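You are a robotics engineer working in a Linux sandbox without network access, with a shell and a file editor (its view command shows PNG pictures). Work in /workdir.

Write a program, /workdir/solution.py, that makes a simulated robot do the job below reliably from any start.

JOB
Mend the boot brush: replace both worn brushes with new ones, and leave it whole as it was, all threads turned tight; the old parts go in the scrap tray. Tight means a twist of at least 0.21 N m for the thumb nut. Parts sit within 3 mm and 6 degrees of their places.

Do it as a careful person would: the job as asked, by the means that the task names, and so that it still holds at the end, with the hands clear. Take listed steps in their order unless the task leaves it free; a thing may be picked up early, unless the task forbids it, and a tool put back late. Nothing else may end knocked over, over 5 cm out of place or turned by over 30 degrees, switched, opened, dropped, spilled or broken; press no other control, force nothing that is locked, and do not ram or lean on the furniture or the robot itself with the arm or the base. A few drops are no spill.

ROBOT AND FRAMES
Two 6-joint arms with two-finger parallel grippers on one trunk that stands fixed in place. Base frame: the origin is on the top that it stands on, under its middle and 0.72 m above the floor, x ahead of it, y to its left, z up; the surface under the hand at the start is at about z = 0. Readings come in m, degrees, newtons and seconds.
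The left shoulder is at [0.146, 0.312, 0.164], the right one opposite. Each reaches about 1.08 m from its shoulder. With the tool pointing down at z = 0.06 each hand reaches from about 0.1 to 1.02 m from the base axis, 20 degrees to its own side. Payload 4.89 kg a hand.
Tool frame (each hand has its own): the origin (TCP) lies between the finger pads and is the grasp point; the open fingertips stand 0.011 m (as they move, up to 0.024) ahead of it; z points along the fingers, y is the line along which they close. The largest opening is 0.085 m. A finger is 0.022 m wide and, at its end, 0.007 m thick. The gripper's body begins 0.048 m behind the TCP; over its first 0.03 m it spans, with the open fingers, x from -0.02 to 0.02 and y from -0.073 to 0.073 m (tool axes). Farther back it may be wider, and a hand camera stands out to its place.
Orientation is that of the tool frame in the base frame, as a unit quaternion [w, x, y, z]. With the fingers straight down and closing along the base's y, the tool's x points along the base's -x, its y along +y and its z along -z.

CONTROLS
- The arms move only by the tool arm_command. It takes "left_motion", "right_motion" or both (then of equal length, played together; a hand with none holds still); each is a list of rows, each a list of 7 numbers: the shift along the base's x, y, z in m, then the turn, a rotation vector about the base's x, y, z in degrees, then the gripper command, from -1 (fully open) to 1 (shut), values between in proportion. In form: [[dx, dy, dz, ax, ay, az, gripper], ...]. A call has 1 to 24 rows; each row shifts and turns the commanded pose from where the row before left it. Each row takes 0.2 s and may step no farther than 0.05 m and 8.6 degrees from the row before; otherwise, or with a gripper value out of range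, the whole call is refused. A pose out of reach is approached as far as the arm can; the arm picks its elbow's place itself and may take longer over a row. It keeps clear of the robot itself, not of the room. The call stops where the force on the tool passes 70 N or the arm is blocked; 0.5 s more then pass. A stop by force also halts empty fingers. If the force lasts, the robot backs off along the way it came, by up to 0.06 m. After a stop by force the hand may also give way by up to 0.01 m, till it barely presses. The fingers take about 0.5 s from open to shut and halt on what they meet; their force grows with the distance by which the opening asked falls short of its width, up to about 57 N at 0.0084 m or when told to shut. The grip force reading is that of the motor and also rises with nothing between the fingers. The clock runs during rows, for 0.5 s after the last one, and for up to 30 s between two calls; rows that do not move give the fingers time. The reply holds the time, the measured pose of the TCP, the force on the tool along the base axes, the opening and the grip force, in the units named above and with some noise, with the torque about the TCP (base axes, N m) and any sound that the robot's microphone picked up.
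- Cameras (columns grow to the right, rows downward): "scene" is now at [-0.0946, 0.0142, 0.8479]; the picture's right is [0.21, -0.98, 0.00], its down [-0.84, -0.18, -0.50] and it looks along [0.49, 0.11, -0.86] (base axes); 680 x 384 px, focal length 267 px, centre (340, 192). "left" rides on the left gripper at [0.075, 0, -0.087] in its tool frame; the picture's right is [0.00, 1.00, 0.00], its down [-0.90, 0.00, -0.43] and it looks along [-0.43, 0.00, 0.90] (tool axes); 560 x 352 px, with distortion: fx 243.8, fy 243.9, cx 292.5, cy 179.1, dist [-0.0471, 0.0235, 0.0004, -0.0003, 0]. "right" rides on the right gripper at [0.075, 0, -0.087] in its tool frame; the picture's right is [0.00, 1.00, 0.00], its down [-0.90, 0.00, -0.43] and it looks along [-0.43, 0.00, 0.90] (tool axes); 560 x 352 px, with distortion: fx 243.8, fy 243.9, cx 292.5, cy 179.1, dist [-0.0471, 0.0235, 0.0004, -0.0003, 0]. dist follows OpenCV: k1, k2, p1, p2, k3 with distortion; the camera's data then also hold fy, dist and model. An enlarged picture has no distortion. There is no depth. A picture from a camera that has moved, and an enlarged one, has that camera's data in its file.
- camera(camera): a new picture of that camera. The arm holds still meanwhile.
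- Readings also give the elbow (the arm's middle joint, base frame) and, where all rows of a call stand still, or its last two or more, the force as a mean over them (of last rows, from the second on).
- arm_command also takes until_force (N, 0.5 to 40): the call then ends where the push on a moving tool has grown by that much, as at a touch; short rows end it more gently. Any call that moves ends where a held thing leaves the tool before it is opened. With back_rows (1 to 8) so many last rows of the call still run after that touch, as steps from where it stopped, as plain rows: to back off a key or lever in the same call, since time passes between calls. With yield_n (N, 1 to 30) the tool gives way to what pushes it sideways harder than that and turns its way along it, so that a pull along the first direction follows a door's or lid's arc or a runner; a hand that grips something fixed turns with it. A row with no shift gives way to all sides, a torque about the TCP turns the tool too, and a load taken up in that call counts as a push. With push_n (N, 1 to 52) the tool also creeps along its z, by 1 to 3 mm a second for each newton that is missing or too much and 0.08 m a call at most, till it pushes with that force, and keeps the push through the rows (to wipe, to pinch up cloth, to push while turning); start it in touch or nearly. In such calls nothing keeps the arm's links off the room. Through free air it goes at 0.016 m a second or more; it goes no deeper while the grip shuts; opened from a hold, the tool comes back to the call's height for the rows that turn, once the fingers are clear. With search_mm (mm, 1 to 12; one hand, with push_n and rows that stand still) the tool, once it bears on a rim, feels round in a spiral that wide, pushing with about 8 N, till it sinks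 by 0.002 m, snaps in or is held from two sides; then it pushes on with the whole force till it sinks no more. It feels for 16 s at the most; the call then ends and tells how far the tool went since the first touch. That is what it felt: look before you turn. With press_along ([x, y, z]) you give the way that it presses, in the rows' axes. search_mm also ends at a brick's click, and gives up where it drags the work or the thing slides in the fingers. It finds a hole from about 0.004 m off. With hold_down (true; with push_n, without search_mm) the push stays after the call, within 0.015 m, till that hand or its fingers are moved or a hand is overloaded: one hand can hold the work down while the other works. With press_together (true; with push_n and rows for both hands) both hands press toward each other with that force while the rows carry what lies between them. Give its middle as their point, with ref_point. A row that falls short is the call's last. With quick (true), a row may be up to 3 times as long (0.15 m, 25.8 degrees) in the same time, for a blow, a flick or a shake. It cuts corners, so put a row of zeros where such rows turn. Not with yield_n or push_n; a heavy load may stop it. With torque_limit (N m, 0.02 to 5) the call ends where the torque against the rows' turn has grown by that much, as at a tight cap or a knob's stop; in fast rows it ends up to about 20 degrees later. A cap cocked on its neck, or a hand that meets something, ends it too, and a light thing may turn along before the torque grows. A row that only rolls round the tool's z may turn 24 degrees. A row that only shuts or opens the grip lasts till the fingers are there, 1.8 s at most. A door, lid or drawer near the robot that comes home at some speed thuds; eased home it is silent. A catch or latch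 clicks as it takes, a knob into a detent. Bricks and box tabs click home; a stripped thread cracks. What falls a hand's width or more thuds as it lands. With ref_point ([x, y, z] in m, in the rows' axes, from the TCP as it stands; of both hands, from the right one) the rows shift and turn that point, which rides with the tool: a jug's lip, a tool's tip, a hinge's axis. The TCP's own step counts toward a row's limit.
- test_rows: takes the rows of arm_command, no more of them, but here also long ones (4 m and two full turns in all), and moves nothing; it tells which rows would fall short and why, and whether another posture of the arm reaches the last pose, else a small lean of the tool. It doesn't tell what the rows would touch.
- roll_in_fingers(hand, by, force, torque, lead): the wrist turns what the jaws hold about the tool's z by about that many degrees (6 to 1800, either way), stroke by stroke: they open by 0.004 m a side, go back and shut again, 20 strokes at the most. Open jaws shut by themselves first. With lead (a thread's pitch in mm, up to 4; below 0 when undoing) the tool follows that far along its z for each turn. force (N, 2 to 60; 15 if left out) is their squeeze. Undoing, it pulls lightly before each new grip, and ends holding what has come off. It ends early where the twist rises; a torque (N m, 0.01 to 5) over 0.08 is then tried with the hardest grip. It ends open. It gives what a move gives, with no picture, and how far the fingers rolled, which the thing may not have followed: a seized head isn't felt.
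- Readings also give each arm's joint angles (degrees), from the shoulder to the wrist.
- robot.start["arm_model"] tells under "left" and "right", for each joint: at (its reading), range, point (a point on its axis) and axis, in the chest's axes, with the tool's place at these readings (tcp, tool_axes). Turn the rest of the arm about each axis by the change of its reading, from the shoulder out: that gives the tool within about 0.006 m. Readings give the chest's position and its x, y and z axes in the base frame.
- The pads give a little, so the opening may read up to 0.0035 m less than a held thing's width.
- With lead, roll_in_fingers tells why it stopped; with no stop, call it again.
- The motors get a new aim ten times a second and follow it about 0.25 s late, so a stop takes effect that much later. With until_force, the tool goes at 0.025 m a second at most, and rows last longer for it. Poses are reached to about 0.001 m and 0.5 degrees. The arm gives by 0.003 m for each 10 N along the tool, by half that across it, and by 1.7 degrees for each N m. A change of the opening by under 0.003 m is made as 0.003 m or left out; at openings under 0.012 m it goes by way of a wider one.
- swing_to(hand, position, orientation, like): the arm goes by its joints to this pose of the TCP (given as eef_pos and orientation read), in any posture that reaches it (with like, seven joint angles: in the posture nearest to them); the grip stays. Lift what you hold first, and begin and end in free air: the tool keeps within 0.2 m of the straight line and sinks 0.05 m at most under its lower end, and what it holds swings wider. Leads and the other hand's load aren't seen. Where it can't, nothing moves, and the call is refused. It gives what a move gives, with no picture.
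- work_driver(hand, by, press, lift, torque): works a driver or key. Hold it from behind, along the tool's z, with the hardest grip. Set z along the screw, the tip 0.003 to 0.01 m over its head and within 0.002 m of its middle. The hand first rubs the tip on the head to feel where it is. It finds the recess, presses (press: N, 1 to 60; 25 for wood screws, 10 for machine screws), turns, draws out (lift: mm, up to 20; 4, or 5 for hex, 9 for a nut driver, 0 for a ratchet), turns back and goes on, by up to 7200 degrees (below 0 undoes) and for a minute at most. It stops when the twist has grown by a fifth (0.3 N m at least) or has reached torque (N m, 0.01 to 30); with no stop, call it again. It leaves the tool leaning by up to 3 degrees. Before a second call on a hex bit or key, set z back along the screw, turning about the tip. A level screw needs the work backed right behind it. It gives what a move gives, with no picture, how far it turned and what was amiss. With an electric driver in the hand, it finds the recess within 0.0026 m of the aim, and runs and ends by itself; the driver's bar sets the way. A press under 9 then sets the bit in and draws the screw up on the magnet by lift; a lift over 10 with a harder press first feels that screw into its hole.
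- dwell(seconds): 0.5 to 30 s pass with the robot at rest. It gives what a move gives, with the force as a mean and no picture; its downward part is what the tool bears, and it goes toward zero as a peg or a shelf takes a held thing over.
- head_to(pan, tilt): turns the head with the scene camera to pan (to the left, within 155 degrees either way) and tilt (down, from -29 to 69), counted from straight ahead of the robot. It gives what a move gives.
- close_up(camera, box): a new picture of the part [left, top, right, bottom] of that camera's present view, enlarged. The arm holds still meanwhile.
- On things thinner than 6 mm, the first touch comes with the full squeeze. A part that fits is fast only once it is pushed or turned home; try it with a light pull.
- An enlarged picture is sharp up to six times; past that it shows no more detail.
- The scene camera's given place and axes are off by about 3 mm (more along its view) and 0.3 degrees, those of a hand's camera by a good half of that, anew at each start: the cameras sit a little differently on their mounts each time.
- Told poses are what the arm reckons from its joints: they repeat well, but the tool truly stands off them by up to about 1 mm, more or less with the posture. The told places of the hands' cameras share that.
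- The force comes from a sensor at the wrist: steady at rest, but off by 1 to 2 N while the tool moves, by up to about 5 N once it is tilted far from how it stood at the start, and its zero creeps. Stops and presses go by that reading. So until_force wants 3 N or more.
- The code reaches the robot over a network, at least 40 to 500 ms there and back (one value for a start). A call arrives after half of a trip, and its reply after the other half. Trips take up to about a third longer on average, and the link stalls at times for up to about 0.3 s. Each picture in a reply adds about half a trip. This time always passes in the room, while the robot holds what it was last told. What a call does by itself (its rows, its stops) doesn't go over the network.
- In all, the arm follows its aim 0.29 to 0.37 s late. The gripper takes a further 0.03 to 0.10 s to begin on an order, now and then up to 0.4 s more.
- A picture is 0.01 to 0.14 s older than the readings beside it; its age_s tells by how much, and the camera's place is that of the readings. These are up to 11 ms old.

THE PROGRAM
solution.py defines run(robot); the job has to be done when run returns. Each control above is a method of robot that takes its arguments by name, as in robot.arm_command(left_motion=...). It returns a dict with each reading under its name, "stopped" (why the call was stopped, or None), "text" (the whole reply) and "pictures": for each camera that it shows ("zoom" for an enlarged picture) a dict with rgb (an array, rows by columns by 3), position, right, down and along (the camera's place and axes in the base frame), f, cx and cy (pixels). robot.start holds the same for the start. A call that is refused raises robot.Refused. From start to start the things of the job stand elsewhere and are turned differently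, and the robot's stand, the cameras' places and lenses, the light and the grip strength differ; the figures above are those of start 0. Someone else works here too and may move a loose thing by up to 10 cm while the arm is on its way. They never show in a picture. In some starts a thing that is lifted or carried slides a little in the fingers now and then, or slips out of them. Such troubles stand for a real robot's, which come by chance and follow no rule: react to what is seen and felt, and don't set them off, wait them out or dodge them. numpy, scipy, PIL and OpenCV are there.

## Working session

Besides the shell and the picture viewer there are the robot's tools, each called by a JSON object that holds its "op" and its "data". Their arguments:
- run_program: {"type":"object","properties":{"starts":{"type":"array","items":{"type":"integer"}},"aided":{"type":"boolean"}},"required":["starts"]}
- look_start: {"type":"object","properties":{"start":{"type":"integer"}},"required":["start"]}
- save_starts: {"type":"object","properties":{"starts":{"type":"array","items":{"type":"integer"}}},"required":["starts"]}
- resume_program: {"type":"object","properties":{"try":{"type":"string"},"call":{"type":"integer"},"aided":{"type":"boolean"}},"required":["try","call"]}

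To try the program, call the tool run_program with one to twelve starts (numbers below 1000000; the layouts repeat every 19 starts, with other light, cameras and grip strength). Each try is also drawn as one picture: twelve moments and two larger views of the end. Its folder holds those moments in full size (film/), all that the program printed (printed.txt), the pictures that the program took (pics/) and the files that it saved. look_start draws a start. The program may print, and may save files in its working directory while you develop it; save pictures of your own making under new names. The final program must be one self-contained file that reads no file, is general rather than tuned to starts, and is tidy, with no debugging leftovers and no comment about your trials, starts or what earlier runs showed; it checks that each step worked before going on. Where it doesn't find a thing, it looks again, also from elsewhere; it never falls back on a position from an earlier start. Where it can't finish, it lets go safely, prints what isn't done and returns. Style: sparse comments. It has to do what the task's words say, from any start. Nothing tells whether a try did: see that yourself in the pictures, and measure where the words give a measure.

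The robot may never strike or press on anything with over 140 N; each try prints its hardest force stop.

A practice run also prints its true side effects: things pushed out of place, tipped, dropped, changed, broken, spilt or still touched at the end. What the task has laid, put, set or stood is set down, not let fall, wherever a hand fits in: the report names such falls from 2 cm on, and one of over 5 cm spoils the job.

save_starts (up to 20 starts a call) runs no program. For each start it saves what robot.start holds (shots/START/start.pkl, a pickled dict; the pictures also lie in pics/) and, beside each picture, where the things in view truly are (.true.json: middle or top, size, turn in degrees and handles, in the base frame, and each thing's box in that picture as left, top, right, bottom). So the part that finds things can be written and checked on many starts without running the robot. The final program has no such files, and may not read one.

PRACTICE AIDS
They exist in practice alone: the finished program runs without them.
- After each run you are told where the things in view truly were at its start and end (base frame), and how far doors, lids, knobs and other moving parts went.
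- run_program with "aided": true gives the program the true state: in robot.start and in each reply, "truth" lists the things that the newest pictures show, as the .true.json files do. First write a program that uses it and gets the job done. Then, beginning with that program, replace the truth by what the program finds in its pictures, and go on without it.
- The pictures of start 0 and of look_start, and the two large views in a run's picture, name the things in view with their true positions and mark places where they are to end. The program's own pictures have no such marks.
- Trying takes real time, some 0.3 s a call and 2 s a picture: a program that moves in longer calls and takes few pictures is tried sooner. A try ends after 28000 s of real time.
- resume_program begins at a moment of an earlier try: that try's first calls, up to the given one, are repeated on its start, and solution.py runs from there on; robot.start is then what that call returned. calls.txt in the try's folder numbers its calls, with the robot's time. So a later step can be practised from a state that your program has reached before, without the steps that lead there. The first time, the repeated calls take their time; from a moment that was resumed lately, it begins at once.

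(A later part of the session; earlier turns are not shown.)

```bash
cd /workdir && ls -la . dev runs && cat dev/part1.py
```

```text
.:
total 36
drwxr-xr-x  7 agent agent 4096 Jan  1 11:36 .
drwxr-xr-x 22 root  root  4096 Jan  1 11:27 ..
drwxr-xr-x  2 agent agent 4096 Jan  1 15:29 dev
drwxr-xr-x  2 agent agent 4096 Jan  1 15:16 pics
drwxr-xr-x 26 agent agent 4096 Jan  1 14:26 runs
drwxr-xr-x 21 agent agent 4096 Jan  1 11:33 shots
-rw-r--r--  1 agent agent 5592 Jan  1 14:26 solution.py
drwxr-xr-x  3 agent agent 4096 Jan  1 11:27 start0

dev:
total 80
drwxr-xr-x 2 agent agent  4096 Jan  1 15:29 .
drwxr-xr-x 7 agent agent  4096 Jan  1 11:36 ..
-rw-r--r-- 1 agent agent  4039 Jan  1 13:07 base.py
-rw-r--r-- 1 agent agent   639 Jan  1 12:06 mont.py
-rw-r--r-- 1 agent agent   966 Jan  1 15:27 mounts.pkl
-rw-r--r-- 1 agent agent 21070 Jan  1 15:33 part1.py
-rw-r--r-- 1 agent agent  2784 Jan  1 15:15 stats.py
-rw-r--r-- 1 agent agent   705 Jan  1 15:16 t1.py
-rw-r--r-- 1 agent agent  1511 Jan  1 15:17 t2.py
-rw-r--r-- 1 agent agent   853 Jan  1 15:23 t3.py
-rw-r--r-- 1 agent agent  1578 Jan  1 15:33 t4.py
-rw-r--r-- 1 agent agent  1577 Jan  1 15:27 t5.py
-rw-r--r-- 1 agent agent  2064 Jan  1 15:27 t6.py
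-rw-r--r-- 1 agent agent  1841 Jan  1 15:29 t7.py
-rw-r--r-- 1 agent agent  2686 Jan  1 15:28 tv.py

runs:
total 104
drwxr-xr-x 26 agent agent 4096 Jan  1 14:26 .
drwxr-xr-x  7 agent agent 4096 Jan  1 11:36 ..
drwxr-xr-x  3 agent agent 4096 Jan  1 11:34 002_start1
drwxr-xr-x  4 agent agent 4096 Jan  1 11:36 003_start0
drwxr-xr-x  4 agent agent 4096 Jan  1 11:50 004_start0
drwxr-xr-x  4 agent agent 4096 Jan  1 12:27 005_start0
drwxr-xr-x  4 agent agent 4096 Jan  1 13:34 006_start0
drwxr-xr-x  4 agent agent 4096 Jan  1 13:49 007_start0
drwxr-xr-x  4 agent agent 4096 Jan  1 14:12 008_start1
drwxr-xr-x  4 agent agent 4096 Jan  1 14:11 008_start10
drwxr-xr-x  4 agent agent 4096 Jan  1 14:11 008_start11
drwxr-xr-x  4 agent agent 4096 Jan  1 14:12 008_start12
drwxr-xr-x  4 agent agent 4096 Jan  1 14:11 008_start15
drwxr-xr-x  4 agent agent 4096 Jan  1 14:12 008_start16
drwxr-xr-x  4 agent agent 4096 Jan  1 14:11 008_start2
drwxr-xr-x  4 agent agent 4096 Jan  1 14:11 008_start3
drwxr-xr-x  4 agent agent 4096 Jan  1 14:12 008_start4
drwxr-xr-x  4 agent agent 4096 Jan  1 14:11 008_start6
drwxr-xr-x  4 agent agent 4096 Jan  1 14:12 008_start7
drwxr-xr-x  4 agent agent 4096 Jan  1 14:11 008_start8
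drwxr-xr-x  4 agent agent 4096 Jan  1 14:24 009_start13
drwxr-xr-x  4 agent agent 4096 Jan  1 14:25 009_start14
drwxr-xr-x  4 agent agent 4096 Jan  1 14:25 009_start5
drwxr-xr-x  4 agent agent 4096 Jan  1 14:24 009_start9
drwxr-xr-x  4 agent agent 4096 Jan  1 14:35 010_start17
drwxr-xr-x  4 agent agent 4096 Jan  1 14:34 010_start18
import copy

import cv2
import numpy as np
from scipy.optimize import least_squares
from scipy.spatial.transform import Rotation

MM = 0.001
RNG = np.random.default_rng(0)


# ---------------------------------------------------------------- poses (4 x 4)

def pose(position=(0, 0, 0), roll=0.0, pitch=0.0, yaw=0.0):
    result = np.eye(4)
    result[:3, :3] = Rotation.from_euler("xyz", [roll, pitch, yaw], degrees=True).as_matrix()
    result[:3, 3] = position
    return result


def poses(steps):
    result = np.tile(np.eye(4), (len(steps), 1, 1))
    result[:, :3, :3] = Rotation.from_euler("xyz", steps[:, 3:], degrees=True).as_matrix()
    result[:, :3, 3] = steps[:, :3]
    return result


def carried(where, points):
    return np.asarray(points) @ where[:3, :3].T + where[:3, 3]


def yaw_of(where):
    return np.degrees(np.arctan2(-where[0, 1], where[1, 1]))


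inv = np.linalg.inv
norm = np.linalg.norm


# ---------------------------------------------------------------- shapes

# Hue (degrees), saturation, value and roughness of each kind of surface.
LOOKS = {
    "green": ((95, 155), (0.3, 0.7), (0.15, 1), (0, 1)),
    "red": ((-15, 12), (0.6, 1), (0.1, 1), (0, 1)),
    "wood": ((20, 34), (0.42, 0.72), (0.3, 1), (0, 1)),
    "brass": ((30, 62), (0.62, 1), (0.3, 1), (0, 1)),
    "old wood": ((20, 38), (0.28, 0.55), (0.15, 0.75), (0, 0.6)),
    "grey": ((18, 45), (0.12, 0.5), (0.08, 0.6), (0.55, 1)),
    "bed": ((10, 30), (0.3, 0.85), (0, 0.4), (0.45, 1)),
    "steel": ((-60, 300), (0, 0.33), (0.3, 1), (0, 1)),
    "rim": ((-60, 300), (0, 0.28), (0.3, 1), (0, 1)),
    "mat": ((35, 220), (0, 0.3), (0.05, 0.6), (0, 0.4)),
}


def rectangle(x0, x1, y0, y1):
    return np.array([[x0, y0], [x1, y0], [x1, y1], [x0, y1]]) * MM


def polygon(radius, sides, centre=(0, 0)):
    angles = np.arange(sides) * 2 * np.pi / sides
    return (np.c_[np.cos(angles), np.sin(angles)] * radius + centre) * MM


def along(start, end, step):
    count = max(1, round(norm(end - start) / step))
    return start + np.outer((np.arange(count) + 0.5) / count, end - start)


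class Shape:
    """A part as boxes, with sample points on its edges and its faces. Sizes are given in mm."""

    def __init__(self, step):
        self.step = step * MM
        self.boxes = np.zeros((0, 2, 3))
        self.edges = np.zeros((0, 4, 3))  # point, direction, normals of the two faces
        self.faces = np.zeros((0, 2, 3))  # point, normal
        self.looks = np.zeros(0, int)

    def line(self, start, end, normal, other):
        rows = [[point, (end - start) / norm(end - start), normal, other] for point in along(start, end, self.step)]
        self.edges = np.concatenate([self.edges, rows])

    def ring(self, outline, z, up=1, wall=True):
        for a, b in zip(outline, np.roll(outline, -1, 0)):
            side = np.r_[b[1] - a[1], a[0] - b[0], 0] / norm(b - a)
            self.line(np.r_[a, z * MM], np.r_[b, z * MM], [0, 0, up], side if wall else [0, 0, up])
        return self

    def paint(self, points, normal, look):
        self.faces = np.concatenate([self.faces, [[point, normal] for point in points]])
        self.looks = np.r_[self.looks, [list(LOOKS).index(look)] * len(points)]

    def prism(self, outline, z0, z1, look=None, edges=True):
        low, high = np.r_[outline.min(0), z0 * MM], np.r_[outline.max(0), z1 * MM]
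        self.boxes = np.concatenate([self.boxes, [[(low + high) / 2, (high - low) / 2]]])
        sides = [np.r_[b[1] - a[1], a[0] - b[0], 0] / norm(b - a) for a, b in zip(outline, np.roll(outline, -1, 0))]
        if edges:
            self.ring(outline, z1).ring(outline, z0, -1)
            for k in range(4 * (len(outline) == 4)):
                self.line(np.r_[outline[k], z0 * MM], np.r_[outline[k], z1 * MM], sides[k - 1], sides[k])
        if look:
            step = 2.5 * self.step
            if len(outline) == 4:
                flat = [[x, y] for x, in along(low[:1], high[:1], step) for y, in along(low[1:2], high[1:2], step)]
            else:
                flat = outline.mean(0) * 0.35 + outline * 0.65
            self.paint([[x, y, z1 * MM] for x, y in flat], [0, 0, 1], look)
            self.paint([[x, y, z0 * MM] for x, y in flat], [0, 0, -1], look)
            for a, b, side in zip(outline, np.roll(outline, -1, 0), sides):
                self.paint([[x, y, (z0 + z1) / 2 * MM] for x, y in along(a, b, step)], side, look)
        return self

    def hole(self, centre, radius, z, points=16):
        outline = polygon(radius, points, centre)
        return self.ring(outline, z, 1, False).ring(outline, -z, -1, False)

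    def add(self, other, where):
        turn, shift = where[:3, :3].T, where[:3, 3]
        edges, faces = other.edges @ turn, other.faces @ turn
        edges[:, 0] += shift
        faces[:, 0] += shift
        boxes = np.stack([other.boxes[:, 0] @ turn + shift, other.boxes[:, 1] @ abs(turn)], 1)
        self.boxes, self.edges = np.concatenate([self.boxes, boxes]), np.concatenate([self.edges, edges])
        self.faces, self.looks = np.concatenate([self.faces, faces]), np.r_[self.looks, other.looks]
        return self

    def distance(self, points):
        """From points in the shape's own axes to its nearest box; below 0 inside."""
        gap = abs(points[..., None, :] - self.boxes[:, 0]) - self.boxes[:, 1]
        return (norm(np.maximum(gap, 0), axis=-1) + np.minimum(gap.max(-1), 0)).min(-1)

    def hides(self, points, eye):
        """Whether one of the boxes lies between each point and the eye."""
        ray = (eye - points)[:, None] + 1e-9
        half = self.boxes[:, 1] - 0.5 * MM
        t0, t1 = ((self.boxes[:, 0] + sign * half - points[:, None]) / ray for sign in (-1, 1))
        enter, leave = np.minimum(t0, t1).max(-1), np.maximum(t0, t1).min(-1)
        return ((enter < leave) & (leave > 0) & (enter < 1)).any(-1)

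    def exposed(self):
        """Leaves out the samples where two of the boxes join."""
        point, _, one, other = self.edges.transpose(1, 0, 2)
        outside = [self.distance(point + (a * one + b * other) * MM) > 0 for a, b in ((1, -0.3), (-0.3, 1))]
        self.edges = self.edges[outside[0] & outside[1]]
        keep = self.distance(self.faces[:, 0] + self.faces[:, 1] * 2 * MM) > 0
        self.faces, self.looks = self.faces[keep], self.looks[keep]
        return self


# The sizes of the product's parts.
STUDS = np.array([[-58, -96], [58, -96], [58, 96], [-58, 96]])
WALL_TOP, STUD_TOP = 48, 107


def nut_shape():
    shape = Shape(2).prism(polygon(15, 12), -3.2, 7.2, "brass")
    shape.boxes[0] = [[0, 0, 0], [14.5 * MM, 14.5 * MM, 8 * MM]]
    shape.ring(polygon(14.2, 12), 8, 1, False).ring(polygon(14.2, 12), -4, -1, False)
    return shape.hole((0, 0), 5, 8, 24)


def brush_shape(wood, bristles):
    shape = Shape(5).prism(rectangle(-85, 85, -28, 0), -17, 17, wood)
    shape.prism(rectangle(-80, 80, 0, 28), -14, 14, bristles, edges=False)
    return shape.hole((-58, -14), 5, 17).hole((58, -14), 5, 17)


def clamp_shape():
    shape = Shape(7).prism(rectangle(85, 99, -110, 110), -6, 6, "green")
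    for y in (-96, 96):
        shape.prism(rectangle(-85, 85, y - 14, y + 14), -6, 6, "green").hole((-58, y), 5.2, 6).hole((58, y), 5.2, 6)
    return shape.exposed()


def stud_shape():
    shape = Shape(1).ring(polygon(3, 24), 0, 1, False).ring(polygon(4, 24), -2.3, 1, False)
    return shape.prism(polygon(2.8, 8), WALL_TOP - STUD_TOP, -3, edges=False)


def frame_shape():
    shape = Shape(8).prism(rectangle(-100, 100, -118, 118), 0, 10)
    shape.prism(rectangle(-90, 90, -64, 64), 10, 40, "bed", edges=False)
    for y in (-95, 95):
        shape.prism(rectangle(-90, 90, y - 15, y + 15), 10, WALL_TOP, "green")
    for stud in STUDS:
        shape.prism(polygon(4, 8, stud), WALL_TOP, STUD_TOP, edges=False)
    return shape


def tray_shape():
    shape = Shape(8).prism(rectangle(-115, 115, -90, 90), 0, 4, "steel", edges=False)
    for wall in ((-115, -112, -90, 90), (112, 115, -90, 90), (-115, 115, -90, -87), (-115, 115, 87, 90)):
        shape.prism(rectangle(*wall), 4, 26, edges=False)
    shape.paint([[x * MM, y * MM, 26 * MM] for x in (-112, 112) for y in range(-70, 71, 10)], [0, 0, 1], "rim")
    return shape.ring(rectangle(-116, 116, -91, 91), 26, 1, False).ring(rectangle(-112.5, 112.5, -87, 87), 26, 1, False)


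NUT, CLAMP, STUD, FRAME, TRAY = nut_shape(), clamp_shape(), stud_shape(), frame_shape(), tray_shape()
BOARD = Shape(20).prism(rectangle(-140, 140, -470, 470), -9, 0, "mat")
NEW_BRUSH, WORN_BRUSH = brush_shape("wood", "red"), brush_shape("old wood", "grey")


# ---------------------------------------------------------------- pictures

BINS = 8
SPREADS = (4.0, 1.5)


def sample(image, spots):
    spots = spots.astype(np.float32)
    return cv2.remap(image, spots[..., 0], spots[..., 1], cv2.INTER_LINEAR, borderMode=cv2.BORDER_REPLICATE)


class View:
    """A picture without distortion, the camera's pose, and maps of its edges and surfaces."""

    def __init__(self, picture, mount, blockers=()):
        self.told = pose(picture["position"])
        self.told[:3, :3] = Rotation.from_matrix(np.c_[picture["right"], picture["down"], picture["along"]]).as_matrix()
        self.pose = self.told @ mount
        self.f, self.centre = picture["f"], np.array([picture["cx"], picture["cy"]])
        rgb = np.ascontiguousarray(picture["rgb"], np.uint8)
        if picture.get("dist") is not None:
            lens = np.array([[self.f, 0, self.centre[0]], [0, picture.get("fy", self.f), self.centre[1]], [0, 0, 1]])
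            ideal = np.array([[self.f, 0, self.centre[0]], [0, self.f, self.centre[1]], [0, 0, 1]])
            rgb = cv2.undistort(rgb, lens, np.array(picture["dist"], float), None, ideal)
        self.rgb = rgb
        self.size = np.array(rgb.shape[1::-1])
        self.free = np.pad(~self.outline(blockers)[3:-3, 3:-3], 3)
        self.tone = cv2.GaussianBlur(np.log(rgb.astype(np.float32) + 25), (0, 0), 0.8)
        self.make_maps()

    def make_maps(self):
        gx, gy = (cv2.Sobel(self.tone, cv2.CV_32F, *order, scale=1 / 8) for order in ((1, 0), (0, 1)))
        xx, xy, yy = (gx * gx).mean(2), (gx * gy).mean(2), (gy * gy).mean(2)
        strength = np.tanh(np.sqrt(xx + yy) / 0.05)
        angle = np.arctan2(2 * xy, xx - yy) / 2
        layers = [strength * np.cos(angle - k * np.pi / BINS) ** 16 for k in range(BINS)]
        self.edge_maps = []
        for spread in SPREADS:
            kernel = cv2.getStructuringElement(cv2.MORPH_ELLIPSE, (2 * int(spread * 0.7) + 1,) * 2)
            wide = [cv2.GaussianBlur(cv2.dilate(layer.astype(np.float32), kernel), (0, 0), spread * 0.6) for layer in layers]
            self.edge_maps.append(np.stack([layer - 0.7 * cv2.blur(layer, (31, 31)) for layer in wide]))
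        hsv = cv2.cvtColor(cv2.GaussianBlur(self.rgb.astype(np.float32) / 255, (0, 0), 1.2), cv2.COLOR_RGB2HSV)
        traits = ((hsv[..., 0] + 60) % 360 - 60, hsv[..., 1], hsv[..., 2], cv2.medianBlur(strength.astype(np.float32), 5))
        self.look_maps = np.stack([
            np.prod([np.clip(1 - np.maximum(low - trait, trait - high) / soft, 0, 1)
                     for trait, (low, high), soft in zip(traits, ranges, (7, 0.1, 0.12, 0.3))], 0)
            for ranges in LOOKS.values()])

    def outline(self, hulls):
        mask = np.zeros(self.rgb.shape[:2], np.uint8)
        for points in hulls:
            spots, depth = self.project(points)
            if (depth > 0.01).sum() > 2:
                cv2.fillConvexPoly(mask, cv2.convexHull(spots[depth > 0.01].astype(np.int32)), 1)
        return mask > 0

    def without(self, hulls):
        """A copy in which nothing can be found where these other things show."""
        other, keep = copy.copy(self), ~self.outline(hulls)
        other.edge_maps, other.look_maps = [maps * keep for maps in self.edge_maps], self.look_maps * keep
        return other

    def project(self, points):
        local = carried(inv(self.pose), points)
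        return self.f * local[..., :2] / np.maximum(local[..., 2:], 1e-3) + self.centre, local[..., 2]

    def pixels(self, local):
        """Whole pixels of points in the camera's axes, and whether these are in free view."""
        depth = np.maximum(local[:, 2], 1e-3)
        u = np.clip(self.f * local[:, 0] / depth + self.centre[0] + 0.5, 0, self.size[0] - 1).astype(np.int32)
        v = np.clip(self.f * local[:, 1] / depth + self.centre[1] + 0.5, 0, self.size[1] - 1).astype(np.int32)
        return u, v, self.free[v, u]

    def agreement(self, edges, faces, looks, trials, level):
        """For each trial pose, the summed evidence and the count of the samples in view: edges, then each look."""
        local = (inv(self.pose) @ trials).astype(np.float32)
        turn, shift = local[:, :3, :3], local[:, :3, 3:]
        eye = -(turn * shift).sum(1)
        edges, faces = edges.astype(np.float32), faces.astype(np.float32)

        def facing(points, normals):
            return eye @ normals.T > (points * normals).sum(1)

        at, way = turn @ edges[:, 0].T + shift, turn @ edges[:, 1].T
        u, v, seen = self.pixels(at)
        seen &= facing(edges[:, 0], edges[:, 2]) | facing(edges[:, 0], edges[:, 3])
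        angle = np.arctan2(way[:, 1] * at[:, 2] - at[:, 1] * way[:, 2], way[:, 0] * at[:, 2] - at[:, 0] * way[:, 2])
        bins = np.rint(angle * (BINS / np.pi) + BINS / 2).astype(np.int32) % BINS
        evidence, count = (self.edge_maps[level][bins, v, u] * seen).sum(1), seen.sum(1)
        u, v, seen = self.pixels(turn @ faces[:, 0].T + shift)
        seen &= facing(faces[:, 0], faces[:, 1])
        kinds = (looks[:, None] == np.unique(looks)).astype(np.float32)
        return np.array([np.c_[evidence, self.look_maps[looks, v, u] * seen @ kinds], np.c_[count, seen @ kinds]])

    def match_edges(self, shape, where, reach):
        """Pairs the shape's visible edge samples with the picture's edges up to reach pixels away."""
        eye = carried(inv(where), self.pose[:3, 3])
        point, way, one, other = shape.edges.transpose(1, 0, 2)
        sight = (eye - point) / norm(eye - point, axis=1)[:, None]
        u, v, seen = self.pixels(carried(inv(self.pose) @ where, point)[:, :, None])
        seen = seen[:, 0] & (np.maximum((sight * one).sum(1), (sight * other).sum(1)) > 0.1)
        if len(shape.boxes) > 1:
            seen &= ~shape.hides(point, eye)
        point, way = point[seen], way[seen]
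        if not len(point):
            return point, np.zeros((0, 2)), np.zeros((0, 2)), np.zeros(0)
        spot = self.project(carried(where, point))[0]
        tangent = self.project(carried(where, point + 1e-4 * way))[0] - spot
        tangent /= norm(tangent, axis=1)[:, None] + 1e-12
        normal = tangent[:, ::-1] * [1, -1]
        offsets = np.arange(-reach - 1, reach + 1.01, 0.5)
        line = spot[:, None] + offsets[:, None] * normal[:, None]
        profile = sum(sample(self.tone, line + side * tangent[:, None]) for side in (-1, 0, 1)) / 3
        slope = norm(profile[:, 2:] - profile[:, :-2], axis=2) / np.sqrt(3)
        before, middle, after = slope[:, :-2], slope[:, 1:-1], slope[:, 2:]
        offsets = offsets[2:-2]
        peaks = np.tanh(middle / 0.06) * (middle >= before) * (middle > after) * (middle > 0.008)
        best = (peaks * np.exp(-(offsets / reach) ** 2)).argmax(1)
        pick = np.arange(len(best)), best
        fine = 0.25 * (before[pick] - after[pick]) / np.minimum(before[pick] - 2 * middle[pick] + after[pick], -1e-9)
        found = spot + (offsets[best] + np.clip(fine, -0.25, 0.25))[:, None] * normal
        return point, found, normal, np.sqrt(peaks[pick])


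class Fit:
    """The pose of a shape that best explains some views, within limits (mm, degrees) about a guess."""

    NUDGE = np.array([1e-5] * 3 + [1e-2] * 3)

    def __init__(self, shape, views, guess, limits, pivot=None, seeds=2000):
        self.shape, self.views = shape, views
        self.pivot = pose(guess[:3, 3]) if pivot is None else pivot
        self.base = inv(self.pivot) @ guess
        self.limits = np.maximum(np.array(limits) * [MM, MM, MM, 1, 1, 1], 1e-9)
        finalists = [self.refine(step) for step in self.search(seeds)]
        self.value, self.edge, self.look, self.pose = max(finalists, key=lambda entry: entry[0])

    def place(self, steps):
        return self.pivot @ poses(steps.reshape(-1, 6)) @ self.base

    def evidence(self, steps, level, budget):
        """How well the edges and the surfaces agree with each trial."""
        shape, trials = self.shape, self.place(steps)
        edges, faces = (slice(None, None, max(1, len(points) // budget) | 1) for points in (shape.edges, shape.faces))
        edges, looks, faces = shape.edges[edges], shape.looks[faces], shape.faces[faces]
        sums, counts = np.concatenate([sum(view.agreement(edges, faces, looks, trials[k:k + 2000], level) for view in self.views)
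                                       for k in range(0, len(trials), 2000)], 1)
        edge = sums[:, 0] / np.maximum(counts[:, 0], 0.4 * len(edges))
        if not len(faces):
            return edge, np.ones(len(trials))
        kinds = (sums[:, 1:] + 0.3) / (counts[:, 1:] + 1)
        return edge, (kinds.mean(1) + kinds.min(1)) / 2

    def score(self, steps, level, budget):
        edge, look = self.evidence(steps, level, budget)
        return 2 * edge + look

    def strides(self, steps):
        """For each trial, a basis of changes that move its outline by about a pixel."""
        points = self.shape.edges[::len(self.shape.edges) // 20, 0]
        trials = self.place(steps[:, None] + np.r_[np.zeros((1, 6)), np.diag(self.NUDGE)])
        points = points @ trials[:, :3, :3].transpose(0, 2, 1) + trials[:, None, :3, 3]
        spots = np.concatenate([view.project(points)[0] for view in self.views], 1).reshape(len(steps), 7, -1)
        slopes = (spots[:, 1:] - spots[:, :1]) * (self.limits / self.NUDGE)[:, None]
        metric = slopes @ slopes.transpose(0, 2, 1) / spots.shape[2] * 2 + 64 * np.eye(6)
        return inv(np.linalg.cholesky(metric)) * self.limits

    def search(self, seeds):
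        steps = np.r_[np.zeros((1, 6)), RNG.uniform(-1, 1, (seeds, 6)) * self.limits]
        scores = self.score(steps, 0, 70)
        for keep, jump, level in ((150, 6, 0), (100, 5, 0), (60, 4, 0), (40, 3, 0), (30, 3, 1), (20, 2, 1), (12, 1, 1)):
            parents, count = steps[np.argsort(-scores)[:keep]], 1800 // keep
            changes = RNG.normal(size=(keep, count, 6)) * RNG.uniform(0, jump, (keep, count, 1))
            changes[:, 0] = 0
            broods = np.clip(parents[:, None] + changes @ self.strides(parents), -1.3 * self.limits, 1.3 * self.limits)
            scores = self.score(broods, level, 150).reshape(keep, count)
            steps, scores = broods[np.arange(keep), scores.argmax(1)], scores.max(1)
        return steps[np.argsort(-scores)[:5]]

    def misses(self, pairs, step):
        where = self.place(step)[0]
        return np.concatenate([((view.project(carried(where, point))[0] - found) * normal).sum(1)
                               for view, (point, found, normal, _) in zip(self.views, pairs)])

    def refine(self, step):
        for reach in (3, 2.5, 2, 2, 1.5):
            pairs = [view.match_edges(self.shape, self.place(step)[0], reach) for view in self.views]
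            strength = np.concatenate([pair[3] for pair in pairs])
            miss = self.misses(pairs, step)
            slopes = np.stack([self.misses(pairs, step + d) - miss for d in np.diag(self.NUDGE)], 1) * self.limits / self.NUDGE
            change = np.zeros(6)
            for _ in range(3):
                weight = strength / (1 + ((miss + slopes @ change) / (0.3 * reach)) ** 2)
                normal = slopes.T * weight @ slopes + 4 * np.eye(6)
                change = -np.linalg.solve(normal, slopes.T @ (weight * miss) + 4 * step / self.limits)
            step = step + change * self.limits
        matched = strength * np.exp(-self.misses(pairs, step) ** 2)
        edge = matched.sum() / max(len(matched), 0.3 * len(self.shape.edges))
        look = self.evidence(step, 1, 1000)[1][0]
        return edge + 0.5 * look, edge, look, self.place(step)[0]


def calibrate(views, fits, height):
    """The camera's true pose against its told one, from views of one nut whose height is about known."""
    seen = [carried(inv(view.pose), fit.pose[:3, 3]) for view, fit in zip(views, fits)]

    def misses(values):
        mount = poses(values[None, :6] * [MM, MM, MM, 1, 1, 1])[0]
        result = [values[:6] / [2, 2, 3, 0.25, 0.25, 0.25], [(values[8] - height / MM) / 0.5]]
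        for view, point in zip(views, seen):
            miss = (carried(inv(view.told @ mount), values[6:] * MM) - point) / MM
            depth = miss @ point / norm(point)
            result += [(miss - depth * point / norm(point)) / 0.1, [depth / 0.5]]
        return np.concatenate(result)

    best = least_squares(misses, np.r_[np.zeros(6), fits[0].pose[:3, 3] / MM], loss="soft_l1")
    return poses(best.x[None, :6] * [MM, MM, MM, 1, 1, 1])[0], best
```

```bash
cd /workdir && cat dev/tv.py && cat dev/base.py && cat solution.py | head -150
```

```text
import sys,pickle,glob,time; sys.path.insert(0,'/workdir/dev')
from part1 import *
np.set_printoptions(precision=2,suppress=True,linewidth=200)
CAM=pose([0.075,0,-0.087]); CAM[:3,:3]=Rotation.from_matrix(np.array([[0,1,0],[-0.9026,0,-0.4305],[-0.4305,0,0.9026]]).T).as_matrix()
def tip(w): return np.interp(w,[0,0.014,0.03,0.045,0.06,0.085],[0.0246,0.0246,0.0238,0.0218,0.019,0.011])
def hand(w):
    t=tip(w)/MM; h=w/2/MM; out=[]
    for s in(-1,1):
        for prof in ([(h,t+1),(h+9,t+1),(h+16,t-40),(h,t-40)],[(h-1,t-36),(h+17,t-36),(h+31,t-44),(h/2+48,-60),(0.7*h,-60)]):
            out.append(np.array([[x,s*y,z] for x in(-12,12) for y,z in prof])*MM)
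    out.append(np.array([[x,y,z] for x in(-20,20) for y in(-45,45) for z in(-54,-75)])*MM)
    return out
def load(f,w=0.085,mount=np.eye(4)):
    d=pickle.load(open(f,'rb')); t=d[1]; t=t['things'] if isinstance(t,dict) else t
    p=d[0]; told=pose(p['position']); told[:3,:3]=Rotation.from_matrix(np.c_[p['right'],p['down'],p['along']]).as_matrix()
    tool=told@mount@inv(CAM)
    v=View(p,mount,[carried(tool,h) for h in hand(w)]); v.tool=tool; v.name=f
    return v,t
def draw(v,items,sc=1,mask=True):
    im=v.rgb[:,:,::-1].copy()
    if mask: im[~v.free]=im[~v.free]*0.6+np.array([80,0,0])
    im=cv2.resize(im,None,fx=sc,fy=sc,interpolation=cv2.INTER_CUBIC)
    for sh,T in items:
        pt,found,n,st=v.match_edges(sh,T,1.5)
        if not len(pt): continue
        sp=v.project(carried(T,pt))[0]
        for s,f,q in zip(sp,found,st):
            ok=q>0.4 and norm(s-f)<1
            cv2.circle(im,tuple((((s+0.5)*sc-0.5)*16).astype(int)),14,(255,255,0) if ok else (255,0,255),-1,cv2.LINE_AA,4)
    cv2.putText(im,v.name[5:-4],(3,12),0,0.4,(255,255,255),1)
    return im
def mont(ims,cols,out):
    H=max(i.shape[0] for i in ims);W=max(i.shape[1] for i in ims); rows=(len(ims)+cols-1)//cols
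    M=np.zeros((rows*H,cols*W,3),np.uint8)
    for k,i in enumerate(ims): M[k//cols*H:k//cols*H+i.shape[0],k%cols*W:k%cols*W+i.shape[1]]=i
    cv2.imwrite(out,M)
def desc(F):
    e=Rotation.from_matrix(F.pose[:3,:3]).as_euler('xyz',degrees=True)
    return f'{F.pose[:3,3]*1000} {e} val {F.value:.2f} edge {F.edge:.2f} look {F.look:.2f}'
def tr(t,name): return [x for x in t if x['name']==name]

def corners(sh): return (sh.boxes[:,None,0]+sh.boxes[:,None,1]*np.array([[x,y,z] for x in(-1,1) for y in(-1,1) for z in(-1,1)]))
def block(vs,sh,T): return [u.without(carried(T,corners(sh))) for u in vs]
def whole(brush=None,clamp=False):
    sh=Shape(8).add(FRAME,pose())
    if brush: sh.add(brush,pose([0,-.082,.065])).add(brush,pose([0,.082,.065],yaw=180))
    if clamp: sh.add(CLAMP,pose([0,0,.088]))
    return sh.exposed()
import numpy as np, cv2, pickle, time
from scipy.spatial.transform import Rotation as Rot
np.set_printoptions(precision=4,suppress=True)
def q2R(q): return Rot.from_quat([q[1],q[2],q[3],q[0]]).as_matrix()
DOWN=np.diag([-1.,1,-1])
def Rz(d): return Rot.from_euler('z',d,degrees=True).as_matrix()
def Ry(d): return Rot.from_euler('y',d,degrees=True).as_matrix()
def Rx(d): return Rot.from_euler('x',d,degrees=True).as_matrix()
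class Bot:
    def __init__(s,robot):
        s.r=robot; s.last=dict(robot.start); s.g={'left':-1,'right':-1}; s.n=0; s.t0=time.time()
        if s.last['left_opening']<0.08: s.g['left']=1 if s.last['left_grip_force']>10 else 1-2*s.last['left_opening']/0.085
    def up(s,o):
        s.last.update(o); return o
    def pose(s,h='left'): return np.array(s.last[h+'_eef_pos']),q2R(s.last[h+'_orientation'])
    def yaw(s,h='left'):
        R=s.pose(h)[1]@DOWN.T
        return np.degrees(np.arctan2(R[1,0],R[0,0]))
    def rows(s,rows,h='left',**kw):
        return s.up(s.r.arm_command(**{h+'_motion':[[float(v) for v in r] for r in rows]},**kw))
    def move(s,p,R=None,g=None,step=0.045,h='left',**kw):
        p0,R0=s.pose(h)
        if R is None: R=R0
        if g is not None: s.g[h]=g
        d=np.array(p)-p0; rv=Rot.from_matrix(R@R0.T).as_rotvec(degrees=True)
        n=int(max(1,np.ceil(np.linalg.norm(d)/step),np.ceil(np.linalg.norm(rv)/8)))
        rows=[list(d/n)+list(rv/n)+[s.g[h]]]*n
        for i in range(0,n,24):
            o=s.rows(rows[i:i+24],h,**kw)
            if o['stopped']: break
        return o
    def fine(s,p,R):
        s.move(p,R)
        for k in range(2):
            if np.linalg.norm(s.pose()[0]-p)<0.0004: break
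            s.move(p,R)
    def shot(s,name,box=None,cam='left'):
        o=s.r.camera(camera=cam) if box is None else s.r.close_up(camera=cam,box=box)
        s.up(o)
        p=o['pictures'][cam if box is None else 'zoom']
        cv2.imwrite(name+'.png',p['rgb'][:,:,::-1]); pickle.dump((p,o.get('truth'),{k:v for k,v in o.items() if k.startswith('left')}),open(name+'.pkl','wb'))
        return p
    def rep(s,tag,h='left'):
        L=s.last; p,R=s.pose(h)
        print(f"[{L['time_s']:.1f}|{time.time()-s.t0:.0f}] {tag}: p={p} rv={np.round(Rot.from_matrix(R@DOWN.T).as_rotvec(degrees=True),2)} j={L[h+'_joint angles'][-1]} F={L[h+'_force']} M={L[h+'_moment']} open={L[h+'_opening']} gf={L[h+'_grip_force']}")
        extra=[l[:150] for l in L['text'].split('\n') if not l.startswith(('left_','right_','chest','head','time_s','left joints','right joints'))]
        if extra: print('     ',extra)
    def grip(s,w,n=1,h='left'):
        s.g[h]=float(np.clip(1-2*w/0.085,-1,1))
        return s.rows([[0]*6+[s.g[h]]]*n,h)
    def spin(s,deg,h='left',**kw):
        n=int(np.ceil(abs(deg)/23.5))
        z=s.pose(h)[1][:,2]
        return s.rows([[0,0,0]+list(-z*deg/n)+[s.g[h]]]*n,h,**kw)
    def truth(s,name):
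        t=s.last['truth']; t=t['things'] if isinstance(t,dict) else t
        return [(x['centre'],x['yaw'],x['tilt']) for x in t if x['name']==name]
    def sync(s):
        s.cp,s.cR=s.pose()
    def go(s,p=None,R=None,g=None,step=0.045,hold=0,**kw):
        p=s.cp if p is None else np.array(p,float); R=s.cR if R is None else R
        if g is not None: s.g['left']=g
        d=p-s.cp; rv=Rot.from_matrix(R@s.cR.T).as_rotvec(degrees=True)
        n=int(max(1,np.ceil(np.linalg.norm(d)/step),np.ceil(np.linalg.norm(rv)/8)))
        rows=[list(d/n)+list(rv/n)+[s.g['left']]]*n+[[0]*6+[s.g['left']]]*hold
        for i in range(0,len(rows),24):
            o=s.rows(rows[i:i+24],**kw)
            if o['stopped']: break
        if o['stopped']:
            t=np.dot(s.pose()[0]-s.cp,d)/max(d@d,1e-12); s.cp=s.cp+t*d; s.cR=Rot.from_rotvec(rv*t,degrees=True).as_matrix()@s.cR
        else: s.cp,s.cR=p,R
        return o
    def err(s,tag):
        p,R=s.pose(); print(tag,'err mm',np.round((p-s.cp)*1000,1),'deg',np.round(Rot.from_matrix(R@s.cR.T).as_rotvec(degrees=True),2))
    def twist(s,deg,**kw):
        s.spin(deg,**kw); s.cR=Rz(deg)@s.cR
import numpy as np, cv2, pickle, time
from scipy.spatial.transform import Rotation as Rot
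np.set_printoptions(precision=4,suppress=True)
def q2R(q): return Rot.from_quat([q[1],q[2],q[3],q[0]]).as_matrix()
DOWN=np.diag([-1.,1,-1])
def Rz(d): return Rot.from_euler('z',d,degrees=True).as_matrix()
def Ry(d): return Rot.from_euler('y',d,degrees=True).as_matrix()
def Rx(d): return Rot.from_euler('x',d,degrees=True).as_matrix()
class Bot:
    def __init__(s,robot):
        s.r=robot; s.last=dict(robot.start); s.g={'left':-1,'right':-1}; s.n=0; s.t0=time.time()
        if s.last['left_opening']<0.08: s.g['left']=1 if s.last['left_grip_force']>10 else 1-2*s.last['left_opening']/0.085
    def up(s,o):
        s.last.update(o); return o
    def pose(s,h='left'): return np.array(s.last[h+'_eef_pos']),q2R(s.last[h+'_orientation'])
    def yaw(s,h='left'):
        R=s.pose(h)[1]@DOWN.T
        return np.degrees(np.arctan2(R[1,0],R[0,0]))
    def rows(s,rows,h='left',**kw):
        return s.up(s.r.arm_command(**{h+'_motion':[[float(v) for v in r] for r in rows]},**kw))
    def move(s,p,R=None,g=None,step=0.045,h='left',**kw):
        p0,R0=s.pose(h)
        if R is None: R=R0
        if g is not None: s.g[h]=g
        d=np.array(p)-p0; rv=Rot.from_matrix(R@R0.T).as_rotvec(degrees=True)
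        n=int(max(1,np.ceil(np.linalg.norm(d)/step),np.ceil(np.linalg.norm(rv)/8)))
        rows=[list(d/n)+list(rv/n)+[s.g[h]]]*n
        for i in range(0,n,24):
            o=s.rows(rows[i:i+24],h,**kw)
            if o['stopped']: break
        return o
    def fine(s,p,R):
        s.move(p,R)
        for k in range(2):
            if np.linalg.norm(s.pose()[0]-p)<0.0004: break
            s.move(p,R)
    def shot(s,name,box=None,cam='left'):
        o=s.r.camera(camera=cam) if box is None else s.r.close_up(camera=cam,box=box)
        s.up(o)
        p=o['pictures'][cam if box is None else 'zoom']
        cv2.imwrite(name+'.png',p['rgb'][:,:,::-1]); pickle.dump((p,o.get('truth'),{k:v for k,v in o.items() if k.startswith('left')}),open(name+'.pkl','wb'))
        return p
    def rep(s,tag,h='left'):
        L=s.last; p,R=s.pose(h)
        print(f"[{L['time_s']:.1f}|{time.time()-s.t0:.0f}] {tag}: p={p} rv={np.round(Rot.from_matrix(R@DOWN.T).as_rotvec(degrees=True),2)} j={L[h+'_joint angles'][-1]} F={L[h+'_force']} M={L[h+'_moment']} open={L[h+'_opening']} gf={L[h+'_grip_force']}")
        extra=[l[:150] for l in L['text'].split('\n') if not l.startswith(('left_','right_','chest','head','time_s','left joints','right joints'))]
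        if extra: print('     ',extra)
    def grip(s,w,n=1,h='left'):
        s.g[h]=float(np.clip(1-2*w/0.085,-1,1))
        return s.rows([[0]*6+[s.g[h]]]*n,h)
    def spin(s,deg,h='left',**kw):
        n=int(np.ceil(abs(deg)/23.5))
        z=s.pose(h)[1][:,2]
        return s.rows([[0,0,0]+list(-z*deg/n)+[s.g[h]]]*n,h,**kw)
    def truth(s,name):
        t=s.last['truth']; t=t['things'] if isinstance(t,dict) else t
        return [(x['centre'],x['yaw'],x['tilt']) for x in t if x['name']==name]
    def sync(s):
        s.cp,s.cR=s.pose()
    def go(s,p=None,R=None,g=None,step=0.045,hold=0,**kw):
        p=s.cp if p is None else np.array(p,float); R=s.cR if R is None else R
        if g is not None: s.g['left']=g
        d=p-s.cp; rv=Rot.from_matrix(R@s.cR.T).as_rotvec(degrees=True)
        n=int(max(1,np.ceil(np.linalg.norm(d)/step),np.ceil(np.linalg.norm(rv)/8)))
        rows=[list(d/n)+list(rv/n)+[s.g['left']]]*n+[[0]*6+[s.g['left']]]*hold
        for i in range(0,len(rows),24):
            o=s.rows(rows[i:i+24],**kw)
            if o['stopped']: break
        if o['stopped']:
            t=np.dot(s.pose()[0]-s.cp,d)/max(d@d,1e-12); s.cp=s.cp+t*d; s.cR=Rot.from_rotvec(rv*t,degrees=True).as_matrix()@s.cR
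        else: s.cp,s.cR=p,R
        return o
    def err(s,tag):
        p,R=s.pose(); print(tag,'err mm',np.round((p-s.cp)*1000,1),'deg',np.round(Rot.from_matrix(R@s.cR.T).as_rotvec(degrees=True),2))
    def twist(s,deg,**kw):
        s.spin(deg,**kw); s.cR=Rz(deg)@s.cR
def run(robot):
    b=Bot(robot); b.sync()
    # right camera looks along +y at the left gripper
    along=np.array([0,1.,0]); right=np.array([1.,0,0]); down=np.cross(along,right)
    Ct=np.array([[0,1,0],[-0.9016,0,-0.4325],[-0.4325,0,0.9016]]).T
    Rr=np.c_[right,down,along]@Ct.T
    print(Rr)
    b.move([0.3,-0.3,0.40],DOWN,h='right')
    b.go([0.35,0.15,0.30],Rz(90)@DOWN)
    x,y,z,w=Rot.from_matrix(Rr).as_quat()
    try:
        b.up(robot.swing_to(hand='right',position=list(np.array([0.35,-0.25,0.32])-Rr@np.array([0.075,0,-0.087])),orientation=[w,x,y,z]))
        for wd in [0.085,0.066,0.04]:
            b.grip(wd); b.shot(f'side{wd}',[212,95,372,215],cam='right')
        b.twist(-90); b.shot('front',[172,60,412,215],cam='right')
    except Exception as e: print(e)
    b.grip(0.042)
    x,y=0.312,0.306
    b.go([x,y,0.16],Rz(15)@DOWN); b.go([x,y,0.128]); b.grip(0,3); j=lambda:b.last['left_joint angles'][-1]
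    j0=j(); print('original',j0)
    def slow(step,n,**kw):
        z=b.pose()[1][:,2]; b.rows([[0,0,0]+list(-z*step)+[1]]*n,**kw)
    slow(5,8)
    for step,lim in [(2,0.1),(2,0.2),(2,0.3),(2,0.4),(4,0.3),(23,0.1),(23,0.3),(2,0.5),(2,0.65),(3,0.8),(3,1.0),(4,1.3)]:
        if step>20: slow(20,5)
        slow(-step,24,torque_limit=lim); a=j()-j0; st=b.last['stopped']; tx=[l for l in b.last['text'].split('\n') if 'crack' in l or 'sound' in l]
        b.up(robot.dwell(seconds=1)); print(step,lim,'past original',round(-a,1),'mean M',b.last['left_moment'][2],bool(st),tx)
        if tx: break
        slow((j0+28-j())/8,8)
```

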